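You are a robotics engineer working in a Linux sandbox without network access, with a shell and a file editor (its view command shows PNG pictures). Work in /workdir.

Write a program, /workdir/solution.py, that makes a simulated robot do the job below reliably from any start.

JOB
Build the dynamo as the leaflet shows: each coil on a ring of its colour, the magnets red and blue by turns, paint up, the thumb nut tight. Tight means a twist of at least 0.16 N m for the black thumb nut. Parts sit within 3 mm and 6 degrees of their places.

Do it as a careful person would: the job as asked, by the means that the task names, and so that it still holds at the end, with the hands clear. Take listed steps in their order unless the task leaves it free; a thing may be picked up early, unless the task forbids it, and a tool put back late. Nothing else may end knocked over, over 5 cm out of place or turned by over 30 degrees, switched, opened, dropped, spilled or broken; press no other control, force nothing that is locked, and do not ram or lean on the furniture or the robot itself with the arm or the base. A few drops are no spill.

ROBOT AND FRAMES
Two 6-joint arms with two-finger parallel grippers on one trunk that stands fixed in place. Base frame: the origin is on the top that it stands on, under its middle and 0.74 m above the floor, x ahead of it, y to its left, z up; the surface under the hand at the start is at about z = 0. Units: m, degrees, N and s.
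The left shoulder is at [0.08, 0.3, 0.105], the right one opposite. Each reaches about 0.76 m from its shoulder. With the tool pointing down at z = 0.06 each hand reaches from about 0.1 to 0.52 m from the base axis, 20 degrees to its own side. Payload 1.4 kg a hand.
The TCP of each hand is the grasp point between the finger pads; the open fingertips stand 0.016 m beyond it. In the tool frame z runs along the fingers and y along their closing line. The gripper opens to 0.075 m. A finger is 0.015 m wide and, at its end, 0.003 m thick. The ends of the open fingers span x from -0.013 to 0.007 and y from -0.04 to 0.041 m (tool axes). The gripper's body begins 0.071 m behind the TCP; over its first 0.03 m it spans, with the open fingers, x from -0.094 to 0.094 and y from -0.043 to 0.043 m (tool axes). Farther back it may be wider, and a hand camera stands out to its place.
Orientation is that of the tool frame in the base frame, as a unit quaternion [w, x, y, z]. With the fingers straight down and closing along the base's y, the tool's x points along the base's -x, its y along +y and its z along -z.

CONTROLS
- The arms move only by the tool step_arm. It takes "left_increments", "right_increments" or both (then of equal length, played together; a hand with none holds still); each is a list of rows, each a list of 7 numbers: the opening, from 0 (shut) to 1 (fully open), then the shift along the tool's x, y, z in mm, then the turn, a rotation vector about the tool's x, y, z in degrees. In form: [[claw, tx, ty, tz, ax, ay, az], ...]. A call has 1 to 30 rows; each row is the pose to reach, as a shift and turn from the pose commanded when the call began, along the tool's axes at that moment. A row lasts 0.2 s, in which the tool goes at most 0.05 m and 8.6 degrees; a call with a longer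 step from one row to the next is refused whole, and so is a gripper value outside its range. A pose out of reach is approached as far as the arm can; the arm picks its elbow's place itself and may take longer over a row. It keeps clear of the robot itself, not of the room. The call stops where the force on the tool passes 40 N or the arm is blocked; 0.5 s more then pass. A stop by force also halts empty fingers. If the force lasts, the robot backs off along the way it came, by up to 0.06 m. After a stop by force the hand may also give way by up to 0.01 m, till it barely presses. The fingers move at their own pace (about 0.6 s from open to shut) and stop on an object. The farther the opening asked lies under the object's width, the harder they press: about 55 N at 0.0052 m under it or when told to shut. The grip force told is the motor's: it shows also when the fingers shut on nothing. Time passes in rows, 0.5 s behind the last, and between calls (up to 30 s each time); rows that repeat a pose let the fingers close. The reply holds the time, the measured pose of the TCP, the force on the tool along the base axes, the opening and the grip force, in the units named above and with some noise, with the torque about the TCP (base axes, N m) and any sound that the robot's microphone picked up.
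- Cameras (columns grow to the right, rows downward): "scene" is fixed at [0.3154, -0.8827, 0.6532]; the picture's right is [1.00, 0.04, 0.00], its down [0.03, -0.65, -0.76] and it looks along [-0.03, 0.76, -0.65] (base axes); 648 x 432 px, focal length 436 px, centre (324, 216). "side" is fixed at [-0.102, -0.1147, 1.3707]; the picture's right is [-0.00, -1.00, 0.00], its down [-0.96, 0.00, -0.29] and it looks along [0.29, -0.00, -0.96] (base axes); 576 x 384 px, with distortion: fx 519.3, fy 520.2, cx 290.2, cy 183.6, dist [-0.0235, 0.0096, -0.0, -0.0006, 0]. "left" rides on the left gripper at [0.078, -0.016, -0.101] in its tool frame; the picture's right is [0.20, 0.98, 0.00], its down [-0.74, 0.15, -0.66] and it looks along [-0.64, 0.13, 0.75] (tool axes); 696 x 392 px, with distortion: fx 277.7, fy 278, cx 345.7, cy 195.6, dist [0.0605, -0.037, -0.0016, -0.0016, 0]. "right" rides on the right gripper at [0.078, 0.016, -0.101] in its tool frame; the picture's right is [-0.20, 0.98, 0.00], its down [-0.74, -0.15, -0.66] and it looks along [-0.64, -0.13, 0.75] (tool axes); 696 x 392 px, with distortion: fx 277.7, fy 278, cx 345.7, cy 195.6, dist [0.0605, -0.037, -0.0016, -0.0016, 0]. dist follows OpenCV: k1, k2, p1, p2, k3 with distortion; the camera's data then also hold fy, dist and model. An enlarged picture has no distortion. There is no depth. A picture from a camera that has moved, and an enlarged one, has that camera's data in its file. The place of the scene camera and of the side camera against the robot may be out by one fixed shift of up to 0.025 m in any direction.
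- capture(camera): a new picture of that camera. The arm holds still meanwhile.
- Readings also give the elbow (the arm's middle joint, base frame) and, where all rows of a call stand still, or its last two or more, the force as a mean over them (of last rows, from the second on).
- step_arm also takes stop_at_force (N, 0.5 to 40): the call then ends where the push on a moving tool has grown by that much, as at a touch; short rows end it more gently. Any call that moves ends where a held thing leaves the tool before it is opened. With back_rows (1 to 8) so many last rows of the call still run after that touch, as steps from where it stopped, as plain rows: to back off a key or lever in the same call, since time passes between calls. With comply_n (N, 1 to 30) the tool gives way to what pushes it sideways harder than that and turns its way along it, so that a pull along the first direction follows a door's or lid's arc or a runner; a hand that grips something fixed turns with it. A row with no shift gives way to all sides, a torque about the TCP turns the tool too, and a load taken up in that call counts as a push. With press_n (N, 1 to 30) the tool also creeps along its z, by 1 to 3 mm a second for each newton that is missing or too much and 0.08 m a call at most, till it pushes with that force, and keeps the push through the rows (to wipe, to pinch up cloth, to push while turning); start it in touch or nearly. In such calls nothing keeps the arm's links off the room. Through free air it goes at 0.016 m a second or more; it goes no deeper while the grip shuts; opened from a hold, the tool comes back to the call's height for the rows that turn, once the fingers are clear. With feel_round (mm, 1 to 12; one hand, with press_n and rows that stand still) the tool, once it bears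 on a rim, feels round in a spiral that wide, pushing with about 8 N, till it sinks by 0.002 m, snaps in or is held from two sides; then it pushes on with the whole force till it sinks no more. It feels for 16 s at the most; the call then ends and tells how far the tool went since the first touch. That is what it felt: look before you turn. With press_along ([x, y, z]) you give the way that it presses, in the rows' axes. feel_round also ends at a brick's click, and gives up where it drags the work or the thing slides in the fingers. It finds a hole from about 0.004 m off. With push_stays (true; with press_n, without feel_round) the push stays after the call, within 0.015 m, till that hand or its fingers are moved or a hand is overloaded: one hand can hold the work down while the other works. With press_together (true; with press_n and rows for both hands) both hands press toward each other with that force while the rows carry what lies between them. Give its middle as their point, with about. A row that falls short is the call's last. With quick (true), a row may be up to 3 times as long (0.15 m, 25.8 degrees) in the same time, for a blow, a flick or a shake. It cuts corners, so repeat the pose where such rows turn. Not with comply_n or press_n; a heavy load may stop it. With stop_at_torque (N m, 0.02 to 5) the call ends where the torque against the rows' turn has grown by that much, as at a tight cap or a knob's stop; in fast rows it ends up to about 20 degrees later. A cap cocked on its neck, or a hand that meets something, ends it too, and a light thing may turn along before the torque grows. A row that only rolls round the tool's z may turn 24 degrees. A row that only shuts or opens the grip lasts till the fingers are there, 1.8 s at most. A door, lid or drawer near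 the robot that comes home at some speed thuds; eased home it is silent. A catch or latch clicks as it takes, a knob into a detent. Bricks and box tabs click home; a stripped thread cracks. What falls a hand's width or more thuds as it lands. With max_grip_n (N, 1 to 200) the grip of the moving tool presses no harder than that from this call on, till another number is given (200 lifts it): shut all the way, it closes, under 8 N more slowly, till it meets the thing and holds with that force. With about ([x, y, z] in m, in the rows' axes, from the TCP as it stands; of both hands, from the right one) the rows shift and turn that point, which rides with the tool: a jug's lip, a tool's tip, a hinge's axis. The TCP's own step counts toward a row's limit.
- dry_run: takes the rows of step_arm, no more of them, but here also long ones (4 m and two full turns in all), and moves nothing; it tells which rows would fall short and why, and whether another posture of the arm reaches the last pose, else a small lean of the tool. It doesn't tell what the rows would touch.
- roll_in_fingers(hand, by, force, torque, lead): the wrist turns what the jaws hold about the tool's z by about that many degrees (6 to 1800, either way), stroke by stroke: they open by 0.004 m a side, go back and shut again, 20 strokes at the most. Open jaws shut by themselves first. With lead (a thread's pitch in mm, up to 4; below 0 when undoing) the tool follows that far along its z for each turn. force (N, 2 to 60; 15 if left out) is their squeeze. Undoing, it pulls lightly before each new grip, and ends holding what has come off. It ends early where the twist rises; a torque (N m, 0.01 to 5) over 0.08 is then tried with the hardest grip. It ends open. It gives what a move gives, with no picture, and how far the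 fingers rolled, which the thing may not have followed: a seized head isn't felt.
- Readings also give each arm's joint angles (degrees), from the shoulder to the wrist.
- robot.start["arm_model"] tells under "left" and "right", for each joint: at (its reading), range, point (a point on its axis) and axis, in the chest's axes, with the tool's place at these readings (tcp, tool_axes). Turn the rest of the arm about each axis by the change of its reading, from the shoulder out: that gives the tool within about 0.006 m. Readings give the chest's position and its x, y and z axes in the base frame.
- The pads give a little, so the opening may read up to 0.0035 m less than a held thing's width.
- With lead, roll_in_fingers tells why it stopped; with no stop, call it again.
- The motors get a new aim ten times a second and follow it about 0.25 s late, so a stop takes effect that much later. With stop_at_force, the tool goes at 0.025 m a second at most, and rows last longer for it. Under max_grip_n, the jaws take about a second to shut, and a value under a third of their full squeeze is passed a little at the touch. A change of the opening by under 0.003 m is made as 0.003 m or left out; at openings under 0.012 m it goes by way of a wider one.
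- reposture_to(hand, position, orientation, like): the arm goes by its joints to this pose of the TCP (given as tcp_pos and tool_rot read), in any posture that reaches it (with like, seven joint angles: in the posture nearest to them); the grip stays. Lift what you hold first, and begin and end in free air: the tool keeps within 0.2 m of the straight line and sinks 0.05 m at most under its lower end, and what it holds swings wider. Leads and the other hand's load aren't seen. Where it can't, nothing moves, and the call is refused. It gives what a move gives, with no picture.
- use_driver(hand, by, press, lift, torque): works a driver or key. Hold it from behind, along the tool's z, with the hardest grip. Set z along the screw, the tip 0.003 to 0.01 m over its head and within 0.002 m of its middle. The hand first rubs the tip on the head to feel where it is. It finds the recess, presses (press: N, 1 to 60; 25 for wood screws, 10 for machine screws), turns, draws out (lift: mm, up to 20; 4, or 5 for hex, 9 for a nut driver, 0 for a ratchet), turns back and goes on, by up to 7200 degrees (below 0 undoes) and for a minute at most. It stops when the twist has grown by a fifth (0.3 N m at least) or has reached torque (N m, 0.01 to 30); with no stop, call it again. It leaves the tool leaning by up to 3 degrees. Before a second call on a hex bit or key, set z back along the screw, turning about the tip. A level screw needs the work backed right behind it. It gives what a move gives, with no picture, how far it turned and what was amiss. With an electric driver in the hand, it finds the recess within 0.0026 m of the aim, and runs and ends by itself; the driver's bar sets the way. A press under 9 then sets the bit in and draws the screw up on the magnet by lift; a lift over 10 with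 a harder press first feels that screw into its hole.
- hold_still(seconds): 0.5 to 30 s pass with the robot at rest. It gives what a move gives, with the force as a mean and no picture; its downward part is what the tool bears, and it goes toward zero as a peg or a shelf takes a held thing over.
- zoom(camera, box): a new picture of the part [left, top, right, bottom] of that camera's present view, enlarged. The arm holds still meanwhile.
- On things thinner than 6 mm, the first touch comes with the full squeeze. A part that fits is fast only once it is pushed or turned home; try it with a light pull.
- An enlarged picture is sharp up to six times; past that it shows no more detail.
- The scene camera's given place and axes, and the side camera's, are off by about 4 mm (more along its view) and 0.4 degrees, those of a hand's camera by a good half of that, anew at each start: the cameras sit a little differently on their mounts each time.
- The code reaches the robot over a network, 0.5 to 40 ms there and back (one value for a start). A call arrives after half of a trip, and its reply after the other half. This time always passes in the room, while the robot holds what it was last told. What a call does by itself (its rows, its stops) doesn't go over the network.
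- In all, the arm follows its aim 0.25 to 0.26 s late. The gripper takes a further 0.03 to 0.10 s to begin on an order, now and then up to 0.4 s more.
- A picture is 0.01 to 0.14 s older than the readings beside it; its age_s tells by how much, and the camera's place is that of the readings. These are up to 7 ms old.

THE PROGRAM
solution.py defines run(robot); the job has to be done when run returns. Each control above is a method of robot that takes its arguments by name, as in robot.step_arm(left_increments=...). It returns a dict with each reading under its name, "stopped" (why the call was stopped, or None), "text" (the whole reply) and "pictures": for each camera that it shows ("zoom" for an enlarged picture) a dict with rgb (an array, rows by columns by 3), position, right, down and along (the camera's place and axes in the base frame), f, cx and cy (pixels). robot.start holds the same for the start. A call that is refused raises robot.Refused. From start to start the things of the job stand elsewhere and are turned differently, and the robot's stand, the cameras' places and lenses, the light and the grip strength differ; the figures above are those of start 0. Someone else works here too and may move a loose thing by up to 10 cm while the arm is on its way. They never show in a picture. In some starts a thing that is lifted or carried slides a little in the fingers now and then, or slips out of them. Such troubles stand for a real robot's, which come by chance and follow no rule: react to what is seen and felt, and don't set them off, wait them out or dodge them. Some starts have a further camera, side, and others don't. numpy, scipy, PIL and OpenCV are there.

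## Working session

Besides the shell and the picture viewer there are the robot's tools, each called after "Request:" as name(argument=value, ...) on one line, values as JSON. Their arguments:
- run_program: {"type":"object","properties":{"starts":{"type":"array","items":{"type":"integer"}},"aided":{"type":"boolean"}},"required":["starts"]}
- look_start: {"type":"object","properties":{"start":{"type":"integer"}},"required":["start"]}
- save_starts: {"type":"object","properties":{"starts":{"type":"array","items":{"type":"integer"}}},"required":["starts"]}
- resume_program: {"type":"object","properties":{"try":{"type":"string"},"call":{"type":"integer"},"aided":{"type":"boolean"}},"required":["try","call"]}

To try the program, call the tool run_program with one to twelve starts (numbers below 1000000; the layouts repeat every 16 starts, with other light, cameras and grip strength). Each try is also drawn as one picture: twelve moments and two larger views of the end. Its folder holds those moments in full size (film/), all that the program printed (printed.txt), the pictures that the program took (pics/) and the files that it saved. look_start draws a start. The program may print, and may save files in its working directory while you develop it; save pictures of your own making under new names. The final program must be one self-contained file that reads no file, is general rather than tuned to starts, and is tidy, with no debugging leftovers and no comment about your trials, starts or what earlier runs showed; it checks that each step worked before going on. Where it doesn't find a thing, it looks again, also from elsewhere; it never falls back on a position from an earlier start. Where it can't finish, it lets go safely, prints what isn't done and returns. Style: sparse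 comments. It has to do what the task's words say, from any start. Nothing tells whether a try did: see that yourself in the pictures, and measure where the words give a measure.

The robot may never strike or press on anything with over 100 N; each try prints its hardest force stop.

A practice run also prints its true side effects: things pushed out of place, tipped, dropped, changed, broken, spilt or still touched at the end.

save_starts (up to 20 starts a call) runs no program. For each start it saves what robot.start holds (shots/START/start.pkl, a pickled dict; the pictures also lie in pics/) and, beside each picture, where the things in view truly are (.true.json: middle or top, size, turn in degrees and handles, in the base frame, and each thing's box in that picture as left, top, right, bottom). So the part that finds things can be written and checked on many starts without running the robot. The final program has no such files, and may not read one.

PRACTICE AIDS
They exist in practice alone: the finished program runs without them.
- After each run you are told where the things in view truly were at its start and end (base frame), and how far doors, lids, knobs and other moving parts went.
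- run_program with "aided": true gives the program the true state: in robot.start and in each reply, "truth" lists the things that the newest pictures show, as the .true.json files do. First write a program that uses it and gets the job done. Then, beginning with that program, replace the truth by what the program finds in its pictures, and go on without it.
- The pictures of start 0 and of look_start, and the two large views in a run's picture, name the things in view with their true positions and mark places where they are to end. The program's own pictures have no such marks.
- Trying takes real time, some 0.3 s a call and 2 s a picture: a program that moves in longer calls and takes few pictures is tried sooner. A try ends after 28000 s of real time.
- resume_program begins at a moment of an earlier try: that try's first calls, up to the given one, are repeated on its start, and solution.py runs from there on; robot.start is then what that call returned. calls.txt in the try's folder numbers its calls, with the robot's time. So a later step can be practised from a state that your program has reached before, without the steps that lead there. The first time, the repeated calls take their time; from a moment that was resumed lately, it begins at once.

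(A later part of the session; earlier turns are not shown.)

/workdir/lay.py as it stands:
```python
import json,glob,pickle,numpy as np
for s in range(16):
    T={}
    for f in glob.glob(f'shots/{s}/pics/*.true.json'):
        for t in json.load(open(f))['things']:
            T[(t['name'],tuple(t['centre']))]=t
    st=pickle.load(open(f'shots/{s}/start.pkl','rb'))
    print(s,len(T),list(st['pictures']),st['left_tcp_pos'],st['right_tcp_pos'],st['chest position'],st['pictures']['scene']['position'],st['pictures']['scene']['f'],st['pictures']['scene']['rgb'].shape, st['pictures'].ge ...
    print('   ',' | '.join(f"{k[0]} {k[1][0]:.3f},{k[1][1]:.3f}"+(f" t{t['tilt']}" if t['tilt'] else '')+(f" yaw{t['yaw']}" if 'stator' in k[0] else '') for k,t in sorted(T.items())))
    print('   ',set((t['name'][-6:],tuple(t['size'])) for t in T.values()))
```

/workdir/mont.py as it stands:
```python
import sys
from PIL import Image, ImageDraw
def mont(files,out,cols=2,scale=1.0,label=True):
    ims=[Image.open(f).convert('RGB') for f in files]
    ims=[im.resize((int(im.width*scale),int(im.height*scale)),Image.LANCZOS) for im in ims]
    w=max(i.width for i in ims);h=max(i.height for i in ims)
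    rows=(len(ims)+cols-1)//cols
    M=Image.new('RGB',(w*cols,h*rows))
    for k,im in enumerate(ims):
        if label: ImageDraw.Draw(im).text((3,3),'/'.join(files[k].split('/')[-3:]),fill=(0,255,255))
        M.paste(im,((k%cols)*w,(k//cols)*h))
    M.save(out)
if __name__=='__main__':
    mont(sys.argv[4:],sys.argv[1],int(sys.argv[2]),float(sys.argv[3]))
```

View /workdir/v/a.png

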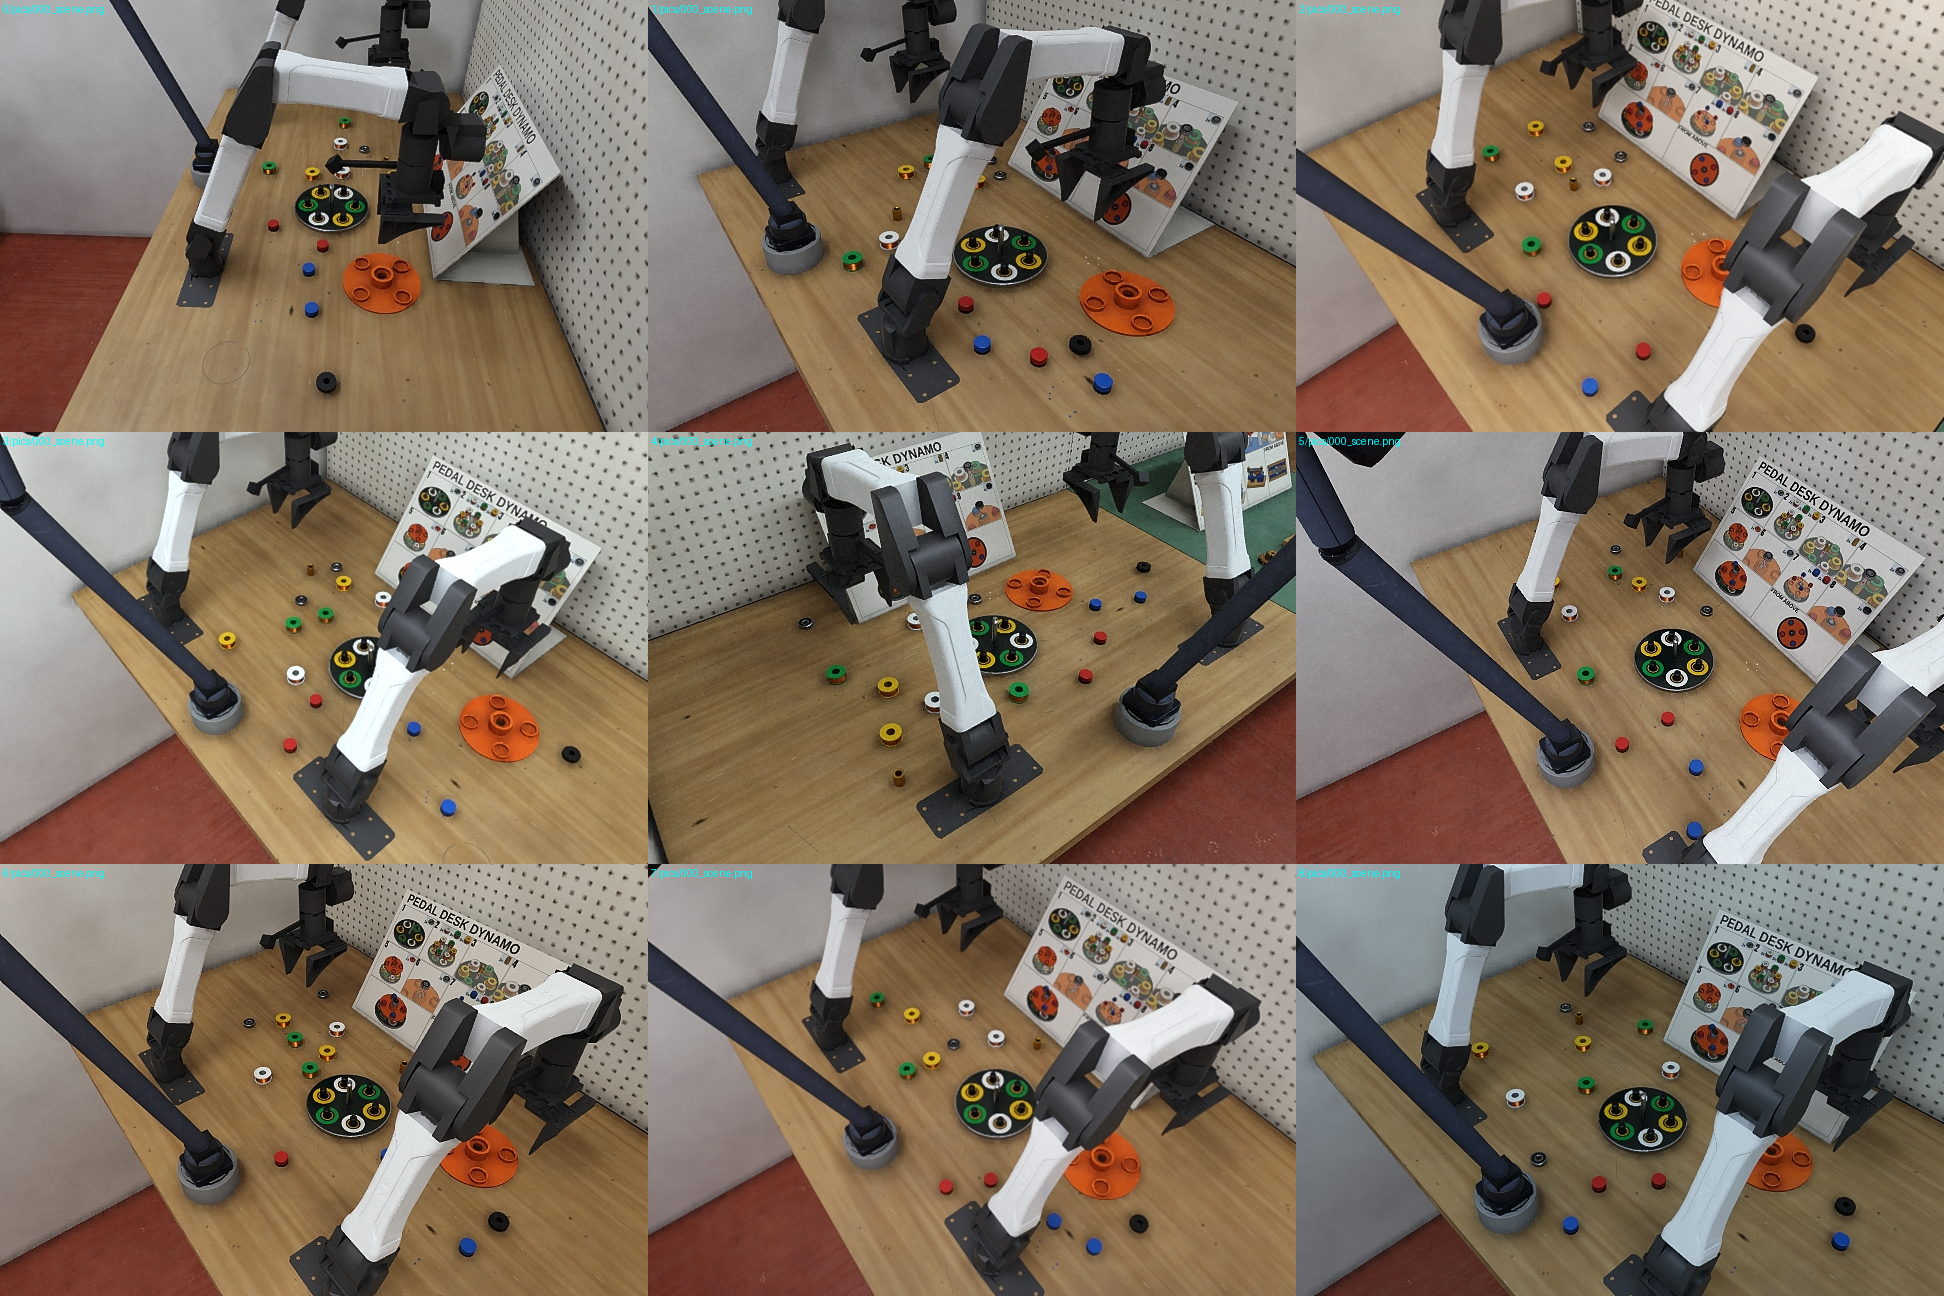

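View /workdir/v/b.png

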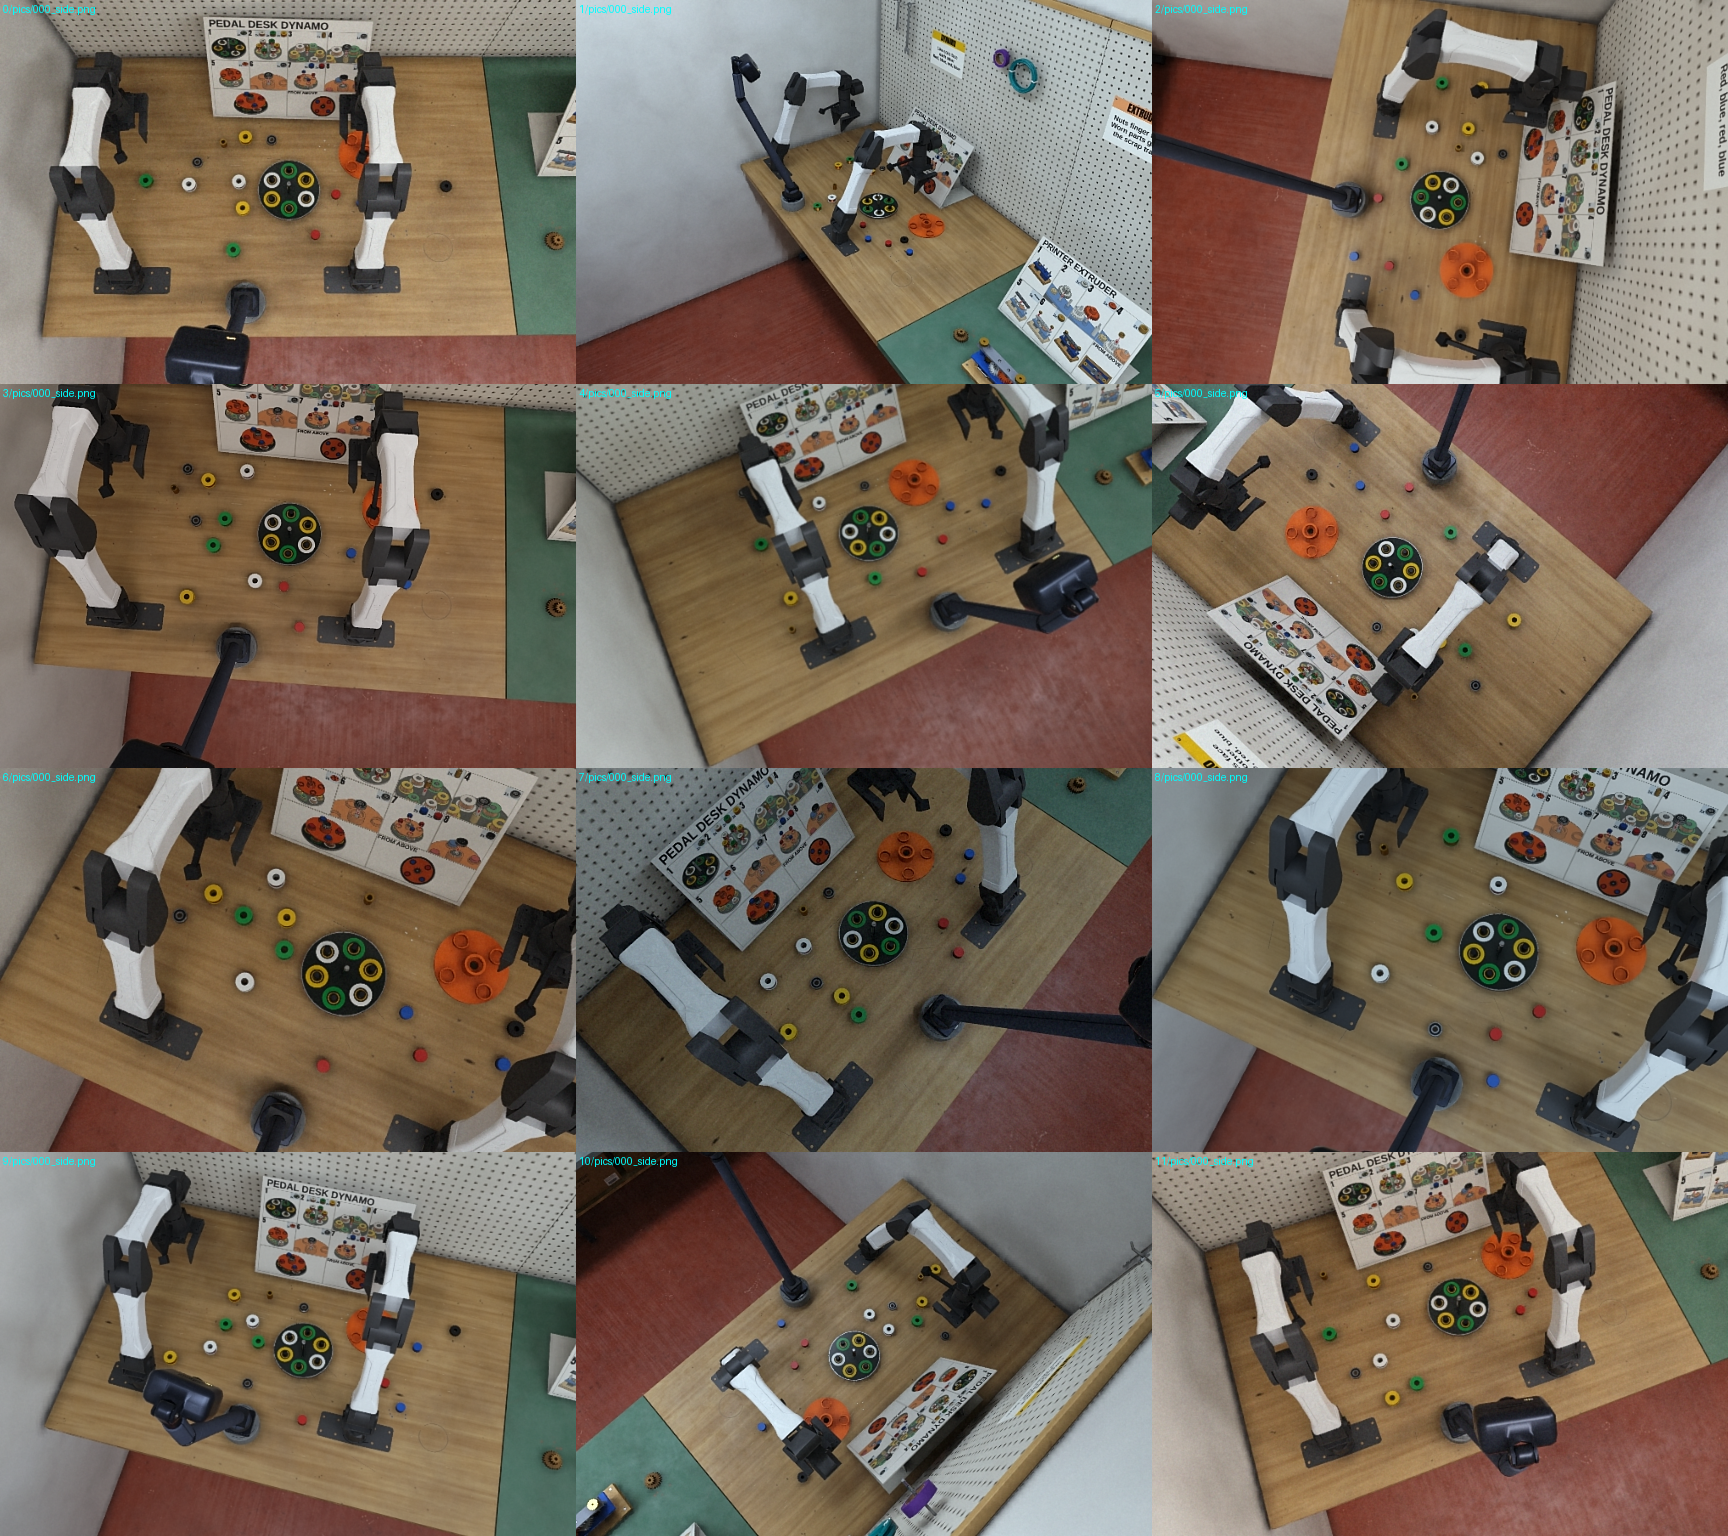

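```bash
cd /workdir; python3 - <<'EOF'
import pickle
for s in range(16):
    st=pickle.load(open(f'shots/{s}/start.pkl','rb'))
    p=st['pictures']['left']
    print(s,p['rgb'].shape,p['f'],p['cx'],p['cy'],p.get('dist'),p.get('model'),'|',st['pictures']['right']['f'],st['pictures']['right']['cx'],'|',st['pictures']['side']['rgb'].shape,st['pictures']['side']['f'],st['pictures']['side'].get('model'),st['pictures']['scene'].get('model'))
import numpy as np
from scipy.spatial.transform import Rotation as R
for s in range(16):
    st=pickle.load(open(f'shots/{s}/start.pkl','rb'))
    for h in ('left','right'):
        q=st[h+'_tool_rot'];Rm=R.from_quat([*q[1:],q[0]]).as_matrix()
        p=st['pictures'][h]
        print(s,h,np.round(Rm.T@(p['position']-st[h+'_tcp_pos']),4),np.round(Rm.T@p['along'],3),np.round(Rm.T@p['right'],3),end=' ')
    print()
EOF
python3 -c "import cv2,scipy,numpy;print(cv2.__version__,scipy.__version__,numpy.__version__)"; pip list 2>/dev/null | head -50
```

```text
0 (392, 696, 3) 277.7 345.7 195.6 [ 0.0605 -0.037  -0.0016 -0.0016  0.    ] radial | 277.7 345.7 | (384, 576, 3) 519.3 radial None
1 (392, 696, 3) 277.7 345.7 195.6 [ 0.0605 -0.037  -0.0016 -0.0016  0.    ] radial | 277.7 345.7 | (384, 576, 3) 519.3 radial None
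2 (392, 696, 3) 277.7 345.7 195.6 [ 0.0605 -0.037  -0.0016 -0.0016  0.    ] radial | 277.7 345.7 | (384, 576, 3) 355.8 radial None
3 (392, 696, 3) 277.7 345.7 195.6 [ 0.0605 -0.037  -0.0016 -0.0016  0.    ] radial | 277.7 345.7 | (384, 576, 3) 423.0 radial None
4 (392, 696, 3) 277.7 345.7 195.6 [ 0.0605 -0.037  -0.0016 -0.0016  0.    ] radial | 277.7 345.7 | (384, 576, 3) 509.5 radial None
5 (392, 696, 3) 277.7 345.7 195.6 [ 0.0605 -0.037  -0.0016 -0.0016  0.    ] radial | 277.7 345.7 | (384, 576, 3) 500.5 radial None
6 (392, 696, 3) 277.7 345.7 195.6 [ 0.0605 -0.037  -0.0016 -0.0016  0.    ] radial | 277.7 345.7 | (384, 576, 3) 519.3 radial None
7 (392, 696, 3) 277.7 345.7 195.6 [ 0.0605 -0.037  -0.0016 -0.0016  0.    ] radial | 277.7 345.7 | (384, 576, 3) 425.9 radial None
8 (392, 696, 3) 277.7 345.7 195.6 [ 0.0605 -0.037  -0.0016 -0.0016  0.    ] radial | 277.7 345.7 | (384, 576, 3) 519.3 radial None
9 (392, 696, 3) 277.7 345.7 195.6 [ 0.0605 -0.037  -0.0016 -0.0016  0.    ] radial | 277.7 345.7 | (384, 576, 3) 519.3 radial None
10 (392, 696, 3) 277.7 345.7 195.6 [ 0.0605 -0.037  -0.0016 -0.0016  0.    ] radial | 277.7 345.7 | (384, 576, 3) 432.2 radial None
11 (392, 696, 3) 277.7 345.7 195.6 [ 0.0605 -0.037  -0.0016 -0.0016  0.    ] radial | 277.7 345.7 | (384, 576, 3) 519.3 radial None
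12 (392, 696, 3) 277.7 345.7 195.6 [ 0.0605 -0.037  -0.0016 -0.0016  0.    ] radial | 277.7 345.7 | (384, 576, 3) 519.3 radial None
13 (392, 696, 3) 277.7 345.7 195.6 [ 0.0605 -0.037  -0.0016 -0.0016  0.    ] radial | 277.7 345.7 | (384, 576, 3) 504.8 radial None
14 (392, 696, 3) 277.7 345.7 195.6 [ 0.0605 -0.037  -0.0016 -0.0016  0.    ] radial | 277.7 345.7 | (384, 576, 3) 519.3 radial None
15 (392, 696, 3) 277.7 345.7 195.6 [ 0.0605 -0.037  -0.0016 -0.0016  0.    ] radial | 277.7 345.7 | (384, 576, 3) 519.3 radial None
0 left [ 0.0785 -0.0162 -0.1006] [-0.643  0.132  0.754] [0.201 0.98  0.   ] 0 right [ 0.0786  0.0166 -0.1002] [-0.644 -0.135  0.753] [-0.204  0.979  0.001] 
1 left [ 0.0779 -0.0165 -0.1007] [-0.643  0.133  0.754] [ 0.202  0.979 -0.   ] 1 right [ 0.0778  0.0154 -0.1002] [-0.642 -0.133  0.755] [-0.202  0.979  0.001] 
2 left [ 0.0788 -0.0164 -0.1007] [-0.644  0.135  0.753] [ 0.203  0.979 -0.002] 2 right [ 0.0786  0.0167 -0.1   ] [-0.645 -0.134  0.753] [-0.204  0.979 -0.001] 
3 left [ 0.0773 -0.0162 -0.1007] [-0.643  0.134  0.754] [ 0.202  0.979 -0.001] 3 right [ 0.0779  0.0158 -0.1   ] [-0.643 -0.133  0.754] [-0.203  0.979  0.   ] 
4 left [ 0.0782 -0.0169 -0.1005] [-0.644  0.133  0.754] [ 0.203  0.979 -0.   ] 4 right [ 0.0785  0.0156 -0.1002] [-0.642 -0.133  0.755] [-0.203  0.979 -0.   ] 
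5 left [ 0.0786 -0.0166 -0.1006] [-0.643  0.133  0.754] [ 0.202  0.979 -0.   ] 5 right [ 0.079   0.0157 -0.1004] [-0.643 -0.131  0.754] [-0.202  0.979 -0.002] 
6 left [ 0.078  -0.017  -0.1005] [-0.643  0.133  0.754] [ 0.202  0.979 -0.001] 6 right [ 0.0784  0.0158 -0.1005] [-0.642 -0.133  0.755] [-0.202  0.979  0.001] 
7 left [ 0.0782 -0.0154 -0.1006] [-0.643  0.134  0.754] [ 0.203  0.979 -0.001] 7 right [ 0.0783  0.0168 -0.1003] [-0.643 -0.132  0.755] [-0.202  0.979 -0.001] 
8 left [ 0.0781 -0.0158 -0.1008] [-0.642  0.135  0.754] [ 0.204  0.979 -0.002] 8 right [ 0.078   0.0166 -0.1004] [-0.643 -0.133  0.754] [-0.201  0.98   0.001] 
9 left [ 0.0785 -0.0161 -0.1   ] [-0.644  0.134  0.753] [ 0.203  0.979 -0.   ] 9 right [ 0.0774  0.0162 -0.1001] [-0.644 -0.133  0.753] [-0.202  0.979  0.001] 
10 left [ 0.0786 -0.0167 -0.1008] [-0.643  0.131  0.754] [0.201 0.979 0.001] 10 right [ 0.0789  0.016  -0.1001] [-0.643 -0.134  0.754] [-0.203  0.979  0.001] 
11 left [ 0.0776 -0.0159 -0.1007] [-0.644  0.133  0.753] [ 0.202  0.979 -0.   ] 11 right [ 0.0777  0.0159 -0.1004] [-0.643 -0.134  0.754] [-0.203  0.979  0.001] 
12 left [ 0.0779 -0.0169 -0.1008] [-0.642  0.133  0.755] [ 0.202  0.979 -0.   ] 12 right [ 0.0787  0.0159 -0.1004] [-0.642 -0.133  0.755] [-0.202  0.979  0.001] 
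13 left [ 0.0789 -0.0163 -0.1007] [-0.643  0.133  0.754] [ 0.202  0.979 -0.   ] 13 right [ 0.0787  0.0167 -0.1001] [-0.642 -0.133  0.755] [-0.202  0.979  0.   ] 
14 left [ 0.0789 -0.0164 -0.1006] [-0.642  0.132  0.755] [0.203 0.979 0.001] 14 right [ 0.0785  0.0164 -0.1003] [-0.643 -0.134  0.754] [-0.203  0.979  0.001] 
15 left [ 0.0782 -0.0172 -0.1007] [-0.642  0.133  0.755] [ 0.201  0.98  -0.002] 15 right [ 0.0789  0.0157 -0.1003] [-0.642 -0.133  0.755] [-0.203  0.979 -0.   ] 
4.12.0 1.16.1 2.3.5
```

```bash
cd /workdir
cat > solution.py <<'EOF'
import numpy as np, time, pickle
from scipy.spatial.transform import Rotation as Rot
def pose(r,h):
    q=r[h+'_tool_rot']; return np.array(r[h+'_tcp_pos']),Rot.from_quat([*q[1:],q[0]]).as_matrix()
def down(yaw,tilt=0):
    return Rot.from_euler('z',yaw,degrees=True).as_matrix()@Rot.from_euler('y',-tilt,degrees=True).as_matrix()@np.diag([-1.,1,-1])
class B:
    def __init__(s,robot): s.robot=robot; s.r=robot.start
    def go(s,h,p,R,g=1,hold=0,**kw):
        p0,R0=pose(s.r,h)
        d=R0.T@(np.array(p)-p0)*1000; w=Rot.from_matrix(R0.T@R).as_rotvec(degrees=True)
        n=int(max(1,np.ceil(np.linalg.norm(d)/30),np.ceil(np.linalg.norm(w)/7)))
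        rows=[[g,*(d*k/n),*(w*k/n)] for k in range(1,n+1)]
        rows+=[rows[-1]]*hold
        t=time.time()
        s.r=s.robot.step_arm(**{h+'_increments':[[float(x) for x in r] for r in rows]},**kw)
        p1,R1=pose(s.r,h)
        print('go',n,np.round(p,4),'err',np.round((p1-p)*1000,1),np.round(Rot.from_matrix(R1@R.T).as_rotvec(degrees=True),2),s.r[h+'_ft_force'],s.r[h+'_joint angles'],s.r['stopped'],list(s.r['pictures']),s.r['clock'],round(time.time()-t,2))
def run(robot):
    b=B(robot); h='right'
    log=[]
    def snap(box=None):
        t=time.time()
        r=robot.capture(camera=h) if box is None else robot.zoom(camera=h,box=box)
        log.append(r); print('pic',time.time()-t,list(r))
        return r
    b.go(h,[0.303,-0.11,0.13],down(38))
    print(b.r['text']); print(list(b.r))
    for i in range(4): b.go(h,[0.303,-0.11,0.13],down(38))
    r=snap(); print(r['text']); r=snap([230,30,460,160]); print(r['text'])
    r=robot.zoom(camera='scene',box=[260,80,420,240])
    for i in range(3): b.go(h,[0.303,-0.11,0.11],down(38))
    snap()
    p,R=pose(b.r,h)
    for k in range(8):
        b.r=robot.step_arm(right_increments=[[1,1.0,0,0,0,0,0]]); print('x+1',np.round(R.T@(pose(b.r,h)[0]-p)*1000,1),b.r[h+'_ft_force'])
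    for k in range(12):
        b.r=robot.step_arm(right_increments=[[1,-1.0,0,0,0,0,0]]); print('x-1',np.round(R.T@(pose(b.r,h)[0]-p)*1000,1),b.r[h+'_ft_force'])
    for k in range(8):
        b.r=robot.step_arm(right_increments=[[1,0,1.0,0,0,0,0]]); print('y+1',np.round(R.T@(pose(b.r,h)[0]-p)*1000,1),b.r[h+'_ft_force'])
    for k in range(12):
        b.r=robot.step_arm(right_increments=[[1,0,-1.0,0,0,0,0]]); print('y-1',np.round(R.T@(pose(b.r,h)[0]-p)*1000,1),b.r[h+'_ft_force'])
    for k in range(3):
        b.r=robot.hold_still(seconds=3); print('still',np.round(R.T@(pose(b.r,h)[0]-p)*1000,1),b.r[h+'_ft_force'])
    print(robot.dry_run(right_increments=[[1,-200,0,0,0,0,0]])['text'])
    pickle.dump(log,open('log.pkl','wb'))
EOF
```

```text
(no output)
```

Request:
run_program(starts=[0], aided=true)

```text
start 0: the program ran to its end; ended at 48 s after 56 calls; force stops 0; side effects: none; picture: runs/003_start0/film.png
truly, at the start (base frame, m): yellow coil middle [0.455, 0.011, 0.009], turned -109.0 degrees; green coil middle [0.138, 0.037, 0.009], turned -83.0 degrees; white coil middle [0.326, 0.027, 0.009], turned -138.0 degrees; yellow coil middle [0.25, 0.015, 0.009], turned -117.0 degrees; green coil middle [0.329, 0.281, 0.009], turned 31.0 degrees; white coil middle [0.318, 0.163, 0.009], turned -109.0 degrees; brass shaft sleeve middle [0.438, 0.072, 0.012], turned 59.0 degrees; rotor bearing middle [0.45, -0.062, 0.005], turned 171.0 degrees; magnet rotor middle [0.407, -0.324, 0.013], turned -93.0 degrees; rotor bearing middle [0.384, 0.144, 0.005], turned 4.0 degrees; red rotor magnet middle [0.289, -0.238, 0.008], turned -66.0 degrees; blue rotor magnet middle [0.265, -0.305, 0.008], turned -143.0 degrees; red rotor magnet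 middle [0.178, -0.18, 0.008], turned 11.0 degrees; blue rotor magnet middle [0.278, -0.402, 0.008], turned 86.0 degrees; black thumb nut middle [0.311, -0.54, 0.008], turned -101.0 degrees; stator plate middle [0.303, -0.11, 0.037], turned -90.0 degrees
truly, at the end (base frame, m): yellow coil middle [0.455, 0.011, 0.009], turned -109.0 degrees; green coil middle [0.138, 0.037, 0.009], turned -83.0 degrees; white coil middle [0.326, 0.027, 0.009], turned -138.0 degrees; yellow coil middle [0.25, 0.015, 0.009], turned -117.0 degrees; green coil middle [0.329, 0.281, 0.009], turned 31.0 degrees; white coil middle [0.318, 0.163, 0.009], turned -109.0 degrees; brass shaft sleeve middle [0.438, 0.072, 0.012], turned 59.0 degrees; rotor bearing middle [0.45, -0.062, 0.005], turned 171.0 degrees; magnet rotor middle [0.407, -0.324, 0.013], turned -93.0 degrees; rotor bearing middle [0.384, 0.144, 0.005], turned 4.0 degrees; red rotor magnet middle [0.289, -0.238, 0.008], turned -66.0 degrees; blue rotor magnet middle [0.265, -0.305, 0.008], turned -143.0 degrees; red rotor magnet middle [0.178, -0.18, 0.008], turned 11.0 degrees; blue rotor magnet middle [0.278, -0.402, 0.008], turned 86.0 degrees; black thumb nut middle [0.311, -0.54, 0.008], turned -101.0 degrees; stator plate middle [0.303, -0.11, 0.037], turned -90.0 degrees
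 an f, cx and cy of its own', 'truth', 'pictures']
3.06 times; it has an f, cx and cy of its own
go 1 [ 0.303 -0.11   0.11 ] err [-0.4 -0.4 -0.4] [-0.25  0.03  0.07] [2.6, 1.6, 1.0] [38.1, 17.7, 0.0, 87.6, 74.9, 90.1, 0.0] None [] 5.9 2.1
go 1 [ 0.303 -0.11   0.11 ] err [ 0.2 -0.4  0. ] [ 0.04 -0.11 -0.08] [0.4, -0.4, -0.6] [38.0, 17.6, 0.0, 87.6, 74.6, 90.0, -0.1] None [] 6.7 2.18
go 1 [ 0.303 -0.11   0.11 ] err [ 0.3 -0.4  0.1] [ 0.07 -0.22  0.17] [1.5, 0.5, -0.3] [38.0, 17.6, 0.0, 87.6, 74.6, 90.1, -0.1] None [] 7.4 1.91
pic 1.5163626670837402 ['stopped', 'text', 'taken', 'truth', 'pictures']
x+1 [0.4 0.4 0.4] [3.0, 2.0, 1.2]
x+1 [1.8 0.4 0.9] [2.8, 3.2, 0.3]
x+1 [2.5 0.3 0.6] [2.1, 2.0, -0.1]
x+1 [4.1 0.6 0.8] [3.6, 2.2, 1.0]
x+1 [4.2 0.5 0.6] [3.1, 1.7, 0.9]
x+1 [5.1 0.5 0.5] [2.2, 3.1, 1.0]
x+1 [5.3 0.4 0.1] [1.7, 2.5, 1.0]
x+1 [7.2 0.2 0.4] [2.1, 1.8, 0.2]
x-1 [6.6 0.7 0.1] [-2.0, -1.8, -1.7]
x-1 [ 4.8  0.8 -0.4] [-3.2, -2.0, -1.8]
x-1 [ 4.5  0.7 -0.4] [-2.7, -1.4, -0.5]
x-1 [ 3.5  0.4 -0.1] [-2.2, -2.7, -0.9]
x-1 [ 1.8  0.1 -0.3] [-3.1, -2.6, -1.3]
x-1 [ 0.9  0.6 -0.5] [-1.9, -2.5, -0.7]
x-1 [0.5 0.2 0.4] [-2.5, -2.1, -1.0]
x-1 [-0.8  0.7  0.1] [-2.7, -1.9, -1.8]
x-1 [-1.9  0.6  0. ] [-2.9, -2.4, -1.6]
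x-1 [-3.   0.9 -0.2] [-1.7, -2.9, -0.4]
x-1 [-3.3  0.3  0.2] [-2.5, -1.2, -1.8]
x-1 [-4.8  0.3  0.1] [-3.4, -2.5, -1.9]
y+1 [-5.2  0.9 -0.1] [-1.9, -2.8, -0.7]
y+1 [-5.3  1.6 -0.2] [-2.7, -2.5, -1.3]
y+1 [-5.4  2.4 -0.2] [0.1, -1.2, -0.8]
y+1 [-5.5  3.3 -0.3] [0.4, -0.7, 0.6]
y+1 [-5.7  4.2 -0.6] [-0.4, -1.0, -0.2]
y+1 [-5.3  5.3 -0.7] [-0.1, 0.0, 0.2]
y+1 [-5.4  6.5 -0.6] [0.4, 0.2, 0.1]
y+1 [-5.4  8.1 -0.7] [0.0, -1.0, 0.1]
y-1 [-5.3  7.  -0.6] [0.5, 0.5, -0.1]
y-1 [-5.2  6.  -0.4] [-1.2, -0.7, -0.3]
y-1 [-5.2  4.7  0. ] [0.5, 0.9, 0.8]
y-1 [-5.   3.9 -0.2] [-0.3, -0.7, -0.4]
y-1 [-4.7  2.9  0.4] [0.1, 1.1, 0.7]
y-1 [-4.7  2.7  0.3] [-1.5, -1.7, -1.2]
y-1 [-4.6  1.5  0.4] [-1.8, -0.5, -0.7]
y-1 [-4.4  0.4  0.3] [0.4, 0.7, -0.2]
y-1 [-4.8 -0.8  0.3] [-1.0, 0.1, 0.2]
y-1 [-4.6 -1.1 -0.1] [-1.2, -1.1, -0.6]
y-1 [-4.6 -2.1 -0.4] [0.8, 0.6, -0.1]
y-1 [-4.6 -3.2 -0.2] [-0.1, -0.4, -0.4]
still [-4.7 -3.4 -0.3] [-0.7, -0.8, -0.8]
still [-4.8 -3.4 -0.3] [-1.0, -0.6, -0.1]
still [-4.9 -3.5 -0.3] [-1.2, -0.6, 1.0]
right hand would fall short: row 1 (row 1: joint 4 at its end (1 is at the shoulder); short by 0.108 m and 0.0 degrees; no clear posture reaches the last pose from here; it does with the tool turned by [30.0, -3.0, 0.0] degrees about the base axes)
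```

```bash
cd /workdir; head -c 3500 runs/003_start0/printed.txt; ls runs/003_start0 runs/003_start0/pics; python3 mont.py v/a.png 2 1.3 runs/003_start0/pics/00[1-9]*.png
```

```text
go 8 [ 0.303 -0.11   0.13 ] err [-0.6 -0.5 -0.6] [ 0.25 -0.03  0.17] [0.3, 1.0, 0.6] [38.0, 17.3, 0.0, 83.5, 78.9, 89.9, -0.1] None [] 2.1 5.49
clock: 2.1
left_tcp_pos: [0.3986, 0.2971, 0.1366]
left_tool_rot: [0.002, -0.002, 1.0, -0.003]
left_ft_force: [-0.4, -0.2, -0.2]
left_wrist_torque: [-0.01, -0.04, -0.01]
left_grip_width: 0.0749
left_grasp_force: 0.0
left_joint angles: [0.2, 25.0, 0.0, 71.3, 83.5, 89.6, 0.5]
left_elbow: [0.1919, 0.2991, 0.3441]
right_tcp_pos: [0.3024, -0.1105, 0.1294]
right_tool_rot: [0.001, -0.327, 0.945, 0.002]
right_ft_force: [0.3, 1.0, 0.6]
right_wrist_torque: [0.0, 0.06, 0.01]
right_grip_width: 0.0749
right_grasp_force: 0.1
right_joint angles: [38.0, 17.3, 0.0, 83.5, 78.9, 89.9, -0.1]
right_elbow: [0.1379, -0.2391, 0.3569]
right joints allow a turn about the tool's z of: [120.0, -120.0]
chest position: [0.0001, -0.0001, 0.1049]
chest axes: [[1.0, 0.0, 0.0], [0.0, 1.0, 0.0], [0.0, 0.0, 1.0]]
['stopped', 'text', 'clock', 'left_tcp_pos', 'left_tool_rot', 'left_ft_force', 'left_wrist_torque', 'left_grip_width', 'left_grasp_force', 'left_joint angles', 'left_elbow', 'right_tcp_pos', 'right_tool_rot', 'right_ft_force', 'right_wrist_torque', 'right_grip_width', 'right_grasp_force', 'right_joint angles', 'right_elbow', "right joints allow a turn about the tool's z of", 'chest position', 'chest axes', 'truth', 'pictures']
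go 1 [ 0.303 -0.11   0.13 ] err [-0.6  0.7  0.5] [-0.07 -0.15  0.07] [-2.0, -2.6, -1.7] [38.2, 17.7, 0.0, 82.8, 79.4, 90.1, 0.2] None [] 2.9 2.37
go 1 [ 0.303 -0.11   0.13 ] err [0.7 0.8 0.5] [ 0.07 -0.22 -0.08] [-2.6, -1.3, -1.0] [38.1, 17.8, 0.0, 82.6, 79.4, 90.1, 0.2] None [] 3.6 1.9
go 1 [ 0.303 -0.11   0.13 ] err [0.1 0.3 0. ] [-0.18  0.18 -0.19] [-0.5, 0.1, 1.0] [38.0, 18.0, 0.0, 82.6, 79.6, 90.0, 0.2] None [] 4.3 1.82
go 1 [ 0.303 -0.11   0.13 ] err [ 0.3 -1.1 -0.5] [-0.22  0.29 -0.3 ] [1.3, 2.8, 0.4] [37.8, 17.9, 0.0, 82.8, 79.5, 90.0, 0.1] None [] 5.1 1.53
pic 2.530710220336914 ['stopped', 'text', 'taken', 'truth', 'pictures']
taken
pic 1.7100677490234375 ['stopped', 'text', '3.06 times; it has an f, cx and cy of its own', 'truth', 'pictures']
3.06 times; it has an f, cx and cy of its own
go 1 [ 0.303 -0.11   0.11 ] err [-0.4 -0.4 -0.4] [-0.25  0.03  0.07] [2.6, 1.6, 1.0] [38.1, 17.7, 0.0, 87.6, 74.9, 90.1, 0.0] None [] 5.9 2.1
go 1 [ 0.303 -0.11   0.11 ] err [ 0.2 -0.4  0. ] [ 0.04 -0.11 -0.08] [0.4, -0.4, -0.6] [38.0, 17.6, 0.0, 87.6, 74.6, 90.0, -0.1] None [] 6.7 2.18
go 1 [ 0.303 -0.11   0.11 ] err [ 0.3 -0.4  0.1] [ 0.07 -0.22  0.17] [1.5, 0.5, -0.3] [38.0, 17.6, 0.0, 87.6, 74.6, 90.1, -0.1] None [] 7.4 1.91
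pic 1.5163626670837402 ['stopped', 'text', 'taken', 'truth', 'pictures']
x+1 [0.4 0.4 0.4] [3.0, 2.0, 1.2]
x+1 [1.8 0.4 0.9] [2.8, 3.2, 0.3]
x+1 [2.5 0.3 0.6] [2.1, 2.0, -0.1]
x+1 [4.1 0.6 0.8] [3.6, 2.2, 1.0]
x+1 [4.2 0.5 0.6] [3.1, 1.7, 0.9]
x+1 [5.1 0.5 0.5] [2.2, 3.1, 1.0]
x+1 [5.3 0.4 0.1] [1.7, 2.5, 1.0]
x+1 [7.2 0.2 0.4] [2.1, 1.8, 0.2]
x-1 [6.6 0.7 0.1] [-2.0, -1.8, -1.7]
x-1 [ 4.8  0.8 -0.4] [-3.2, -2.0, -1.8]
x-1 [ 4.5  0.7 -0.4] [-2.7, -1.4, -0.5]
x-1 [ 3.5  0.4 -0.1] [-2.2, -2.7, -0.9]
x-1 [ 1.8  0.1 -0.3] [-3.1, -2.6, -1.3]
x-1 [ 0.9  0.6 -0.5] [-1.9, -2.5, -0.7]
x-1 [0.5 0.2 0.4] [-2.5, -2.1, -1.0]
x-1 [-0.8  0.7  0.1] [-2.7, -1.9, -1.8]
x-1 [-1.9  0.6  0. ] [-2.9, -2.4, -1.6]
x-1 [-3.   0.9 -0.2] [-1.7, -2.9, -0.4]
x-1 [-3.3  0.3  0.2] [-2.5, -1.2, -1.8]
x-1 [-4.8  0.3  0.1] [-3.4, -2.5, -1.9]
y+1 [-5.2  0.9 -0.1] [-1.9, -2.8, -0.7]
y+1 [-5.3  1.6 -0.2] [-2.7, -2.5, -runs/003_start0:
calls.txt
film
film.png
log.pkl
pics
printed.txt
solution.py

runs/003_start0/pics:
000_left.json
000_left.png
000_right.json
000_right.png
000_scene.json
000_scene.png
000_side.json
000_side.png
007_right.json
007_right.png
008_zoom.json
008_zoom.png
009_zoom.json
009_zoom.png
013_right.json
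013_right.png
```

View /workdir/v/a.png

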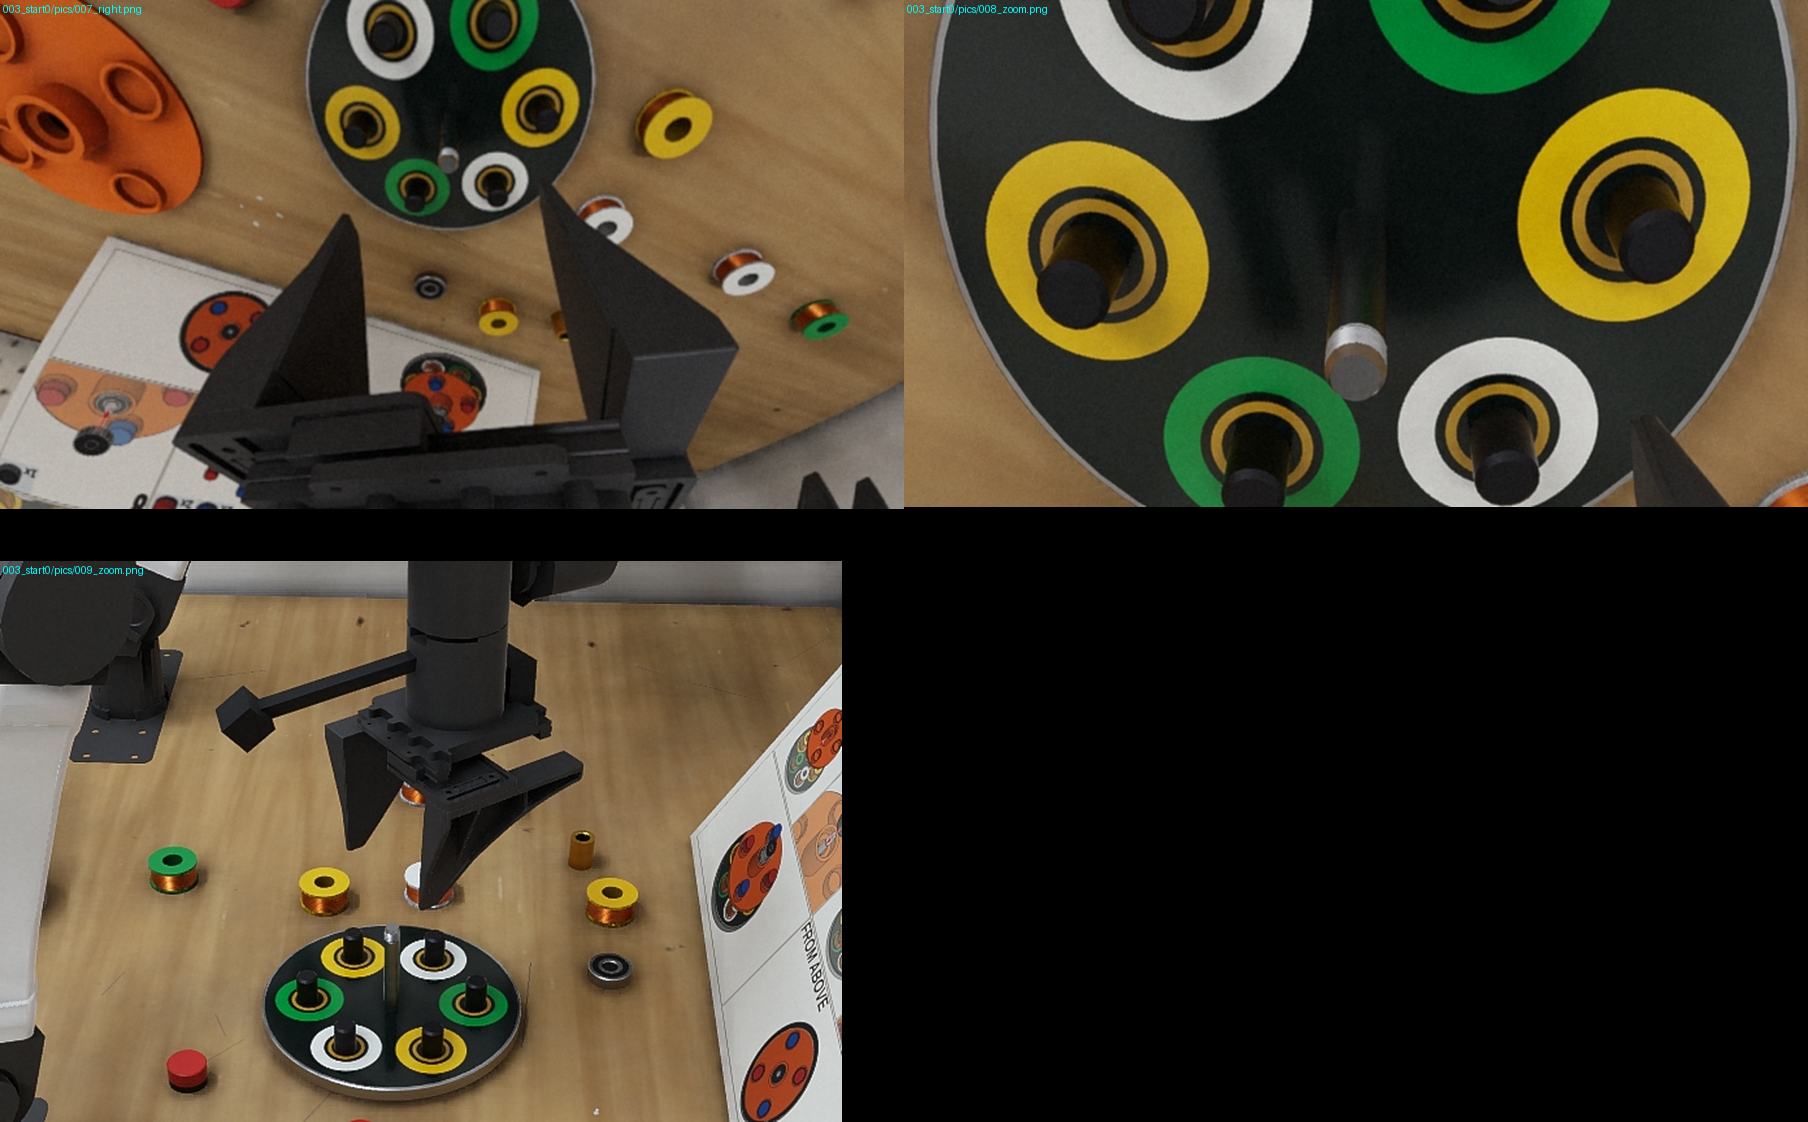

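```bash
cd /workdir; cat > exp_head.py <<'EOF'
import numpy as np, time, pickle
from scipy.spatial.transform import Rotation as Rot
def pose(r,h):
    q=r[h+'_tool_rot']; return np.array(r[h+'_tcp_pos']),Rot.from_quat([*q[1:],q[0]]).as_matrix()
def rz(a): return Rot.from_euler('z',a,degrees=True).as_matrix()
def rx(a): return Rot.from_euler('x',a,degrees=True).as_matrix()
def down(yaw,tilt=0):
    return rz(yaw)@Rot.from_euler('y',-tilt,degrees=True).as_matrix()@np.diag([-1.,1,-1])
def radial(h,p):
    return np.degrees(np.arctan2(p[1]-(0.3 if h=='left' else -0.3),p[0]-0.06))
class B:
    def __init__(s,robot): s.robot=robot; s.r=robot.start; s.log=[]; s.g={'left':1,'right':1}
    def go(s,h,p,R,g=None,hold=0,**kw):
        if g is not None: s.g[h]=g
        g=s.g[h]
        p0,R0=pose(s.r,h)
        d=R0.T@(np.array(p)-p0)*1000; w=Rot.from_matrix(R0.T@R).as_rotvec(degrees=True)
        n=int(max(1,np.ceil(np.linalg.norm(d)/30),np.ceil(np.linalg.norm(w)/7)))
        rows=[[g,*(d*k/n),*(w*k/n)] for k in range(1,n+1)]
        rows+=[rows[-1]]*hold
        t=time.time()
        s.r=s.robot.step_arm(**{h+'_increments':[[float(x) for x in r] for r in rows]},**kw)
        p1,R1=pose(s.r,h)
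        print('go',n,np.round(p,4),'err',np.round((p1-p)*1000,1),np.round(Rot.from_matrix(R1@R.T).as_rotvec(degrees=True),2),s.r[h+'_ft_force'],s.r[h+'_joint angles'],s.r['stopped'],s.r[h+'_grip_width'],s.r['clock'],round(time.time()-t,2))
    def snap(s,cam,at=None,size=None,tag=''):
        if at is None: r=s.robot.capture(camera=cam)
        else:
            pc=s.last[cam]
            d=np.array(at)-pc['position']; z=d@pc['along']
            u=pc['cx']+pc['f']*d@pc['right']/z; v=pc['cy']+pc['f']*d@pc['down']/z
            H,W=pc['rgb'].shape[:2]; w=size/2; hh=w*H/W
            u=np.clip(u,w,W-w); v=np.clip(v,hh,H-hh)
            r=s.robot.zoom(camera=cam,box=[int(u-w),int(v-hh),int(u+w),int(v+hh)])
        pic=list(r['pictures'].values())[0]
        if at is None: s.last[cam]=pic
        s.log.append(dict(tag=tag,cam=cam,pic=pic,r={k:v for k,v in s.r.items() if k not in('pictures','text','truth')}))
        return pic
    last={}
    def save(s): pickle.dump(s.log,open('log.pkl','wb'))
EOF
cat exp_head.py > solution.py; cat >> solution.py <<'EOF'
def run(robot):
    b=B(robot); h='right'
    b.last=dict(robot.start['pictures'])
    P=np.array([0.33,-0.42,0.13])
    R0=rx(-41)@down(0)
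    for roll in (0,90,-90):
        for g in (1,0.4,0):
            b.go(h,P,R0@rz(roll),g,hold=3)
            b.snap('scene',P-0.05*R0[:,2],230,tag=f'grip{roll}_{g}')
    for g in (1,0.6,0.4,0.2,0):
        b.go(h,[0.33,-0.3,0.13],down(0),g,hold=3)
        b.snap(h,tag=f'fing{g}')
        b.snap(h,pose(b.r,h)[0],240,tag=f'fing{g}')
    b.g[h]=1
    parts=dict(nut=[0.311,-0.54,0.015],blue=[0.265,-0.305,0.016],rotor=[0.407,-0.324,0.026],red=[0.289,-0.238,0.016],yellow=[0.25,0.015,0.018],green=[0.138,0.037,0.018],white=[0.326,0.027,0.018])
    for n,p in parts.items():
        p=np.array(p)
        for h_ in (0.11,0.055):
            b.go(h,[p[0],p[1],h_],down(radial(h,p)))
        b.snap(h,tag=n); b.snap(h,p,140 if n!='rotor' else 400,tag=n)
        b.go(h,[p[0],p[1],0.11],down(radial(h,p)))
    b.go(h,[0.33,-0.3,0.13],down(0))
    h='left'
    parts=dict(bearing=[0.384,0.144,0.009],sleeve=[0.438,0.072,0.024])
    for n,p in parts.items():
        p=np.array(p)
        for h_ in (0.11,0.06):
            b.go(h,[p[0],p[1],h_],down(radial(h,p),5))
        b.snap(h,tag=n); b.snap(h,p,140,tag=n)
    for g in (1,0.6,0.4,0.2,0):
        b.go(h,[0.33,0.3,0.13],down(0),g,hold=3)
        b.snap(h,tag=f'fing{g}')
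        b.snap(h,pose(b.r,h)[0],240,tag=f'fing{g}')
    b.save()
EOF
```

```text
(no output)
```

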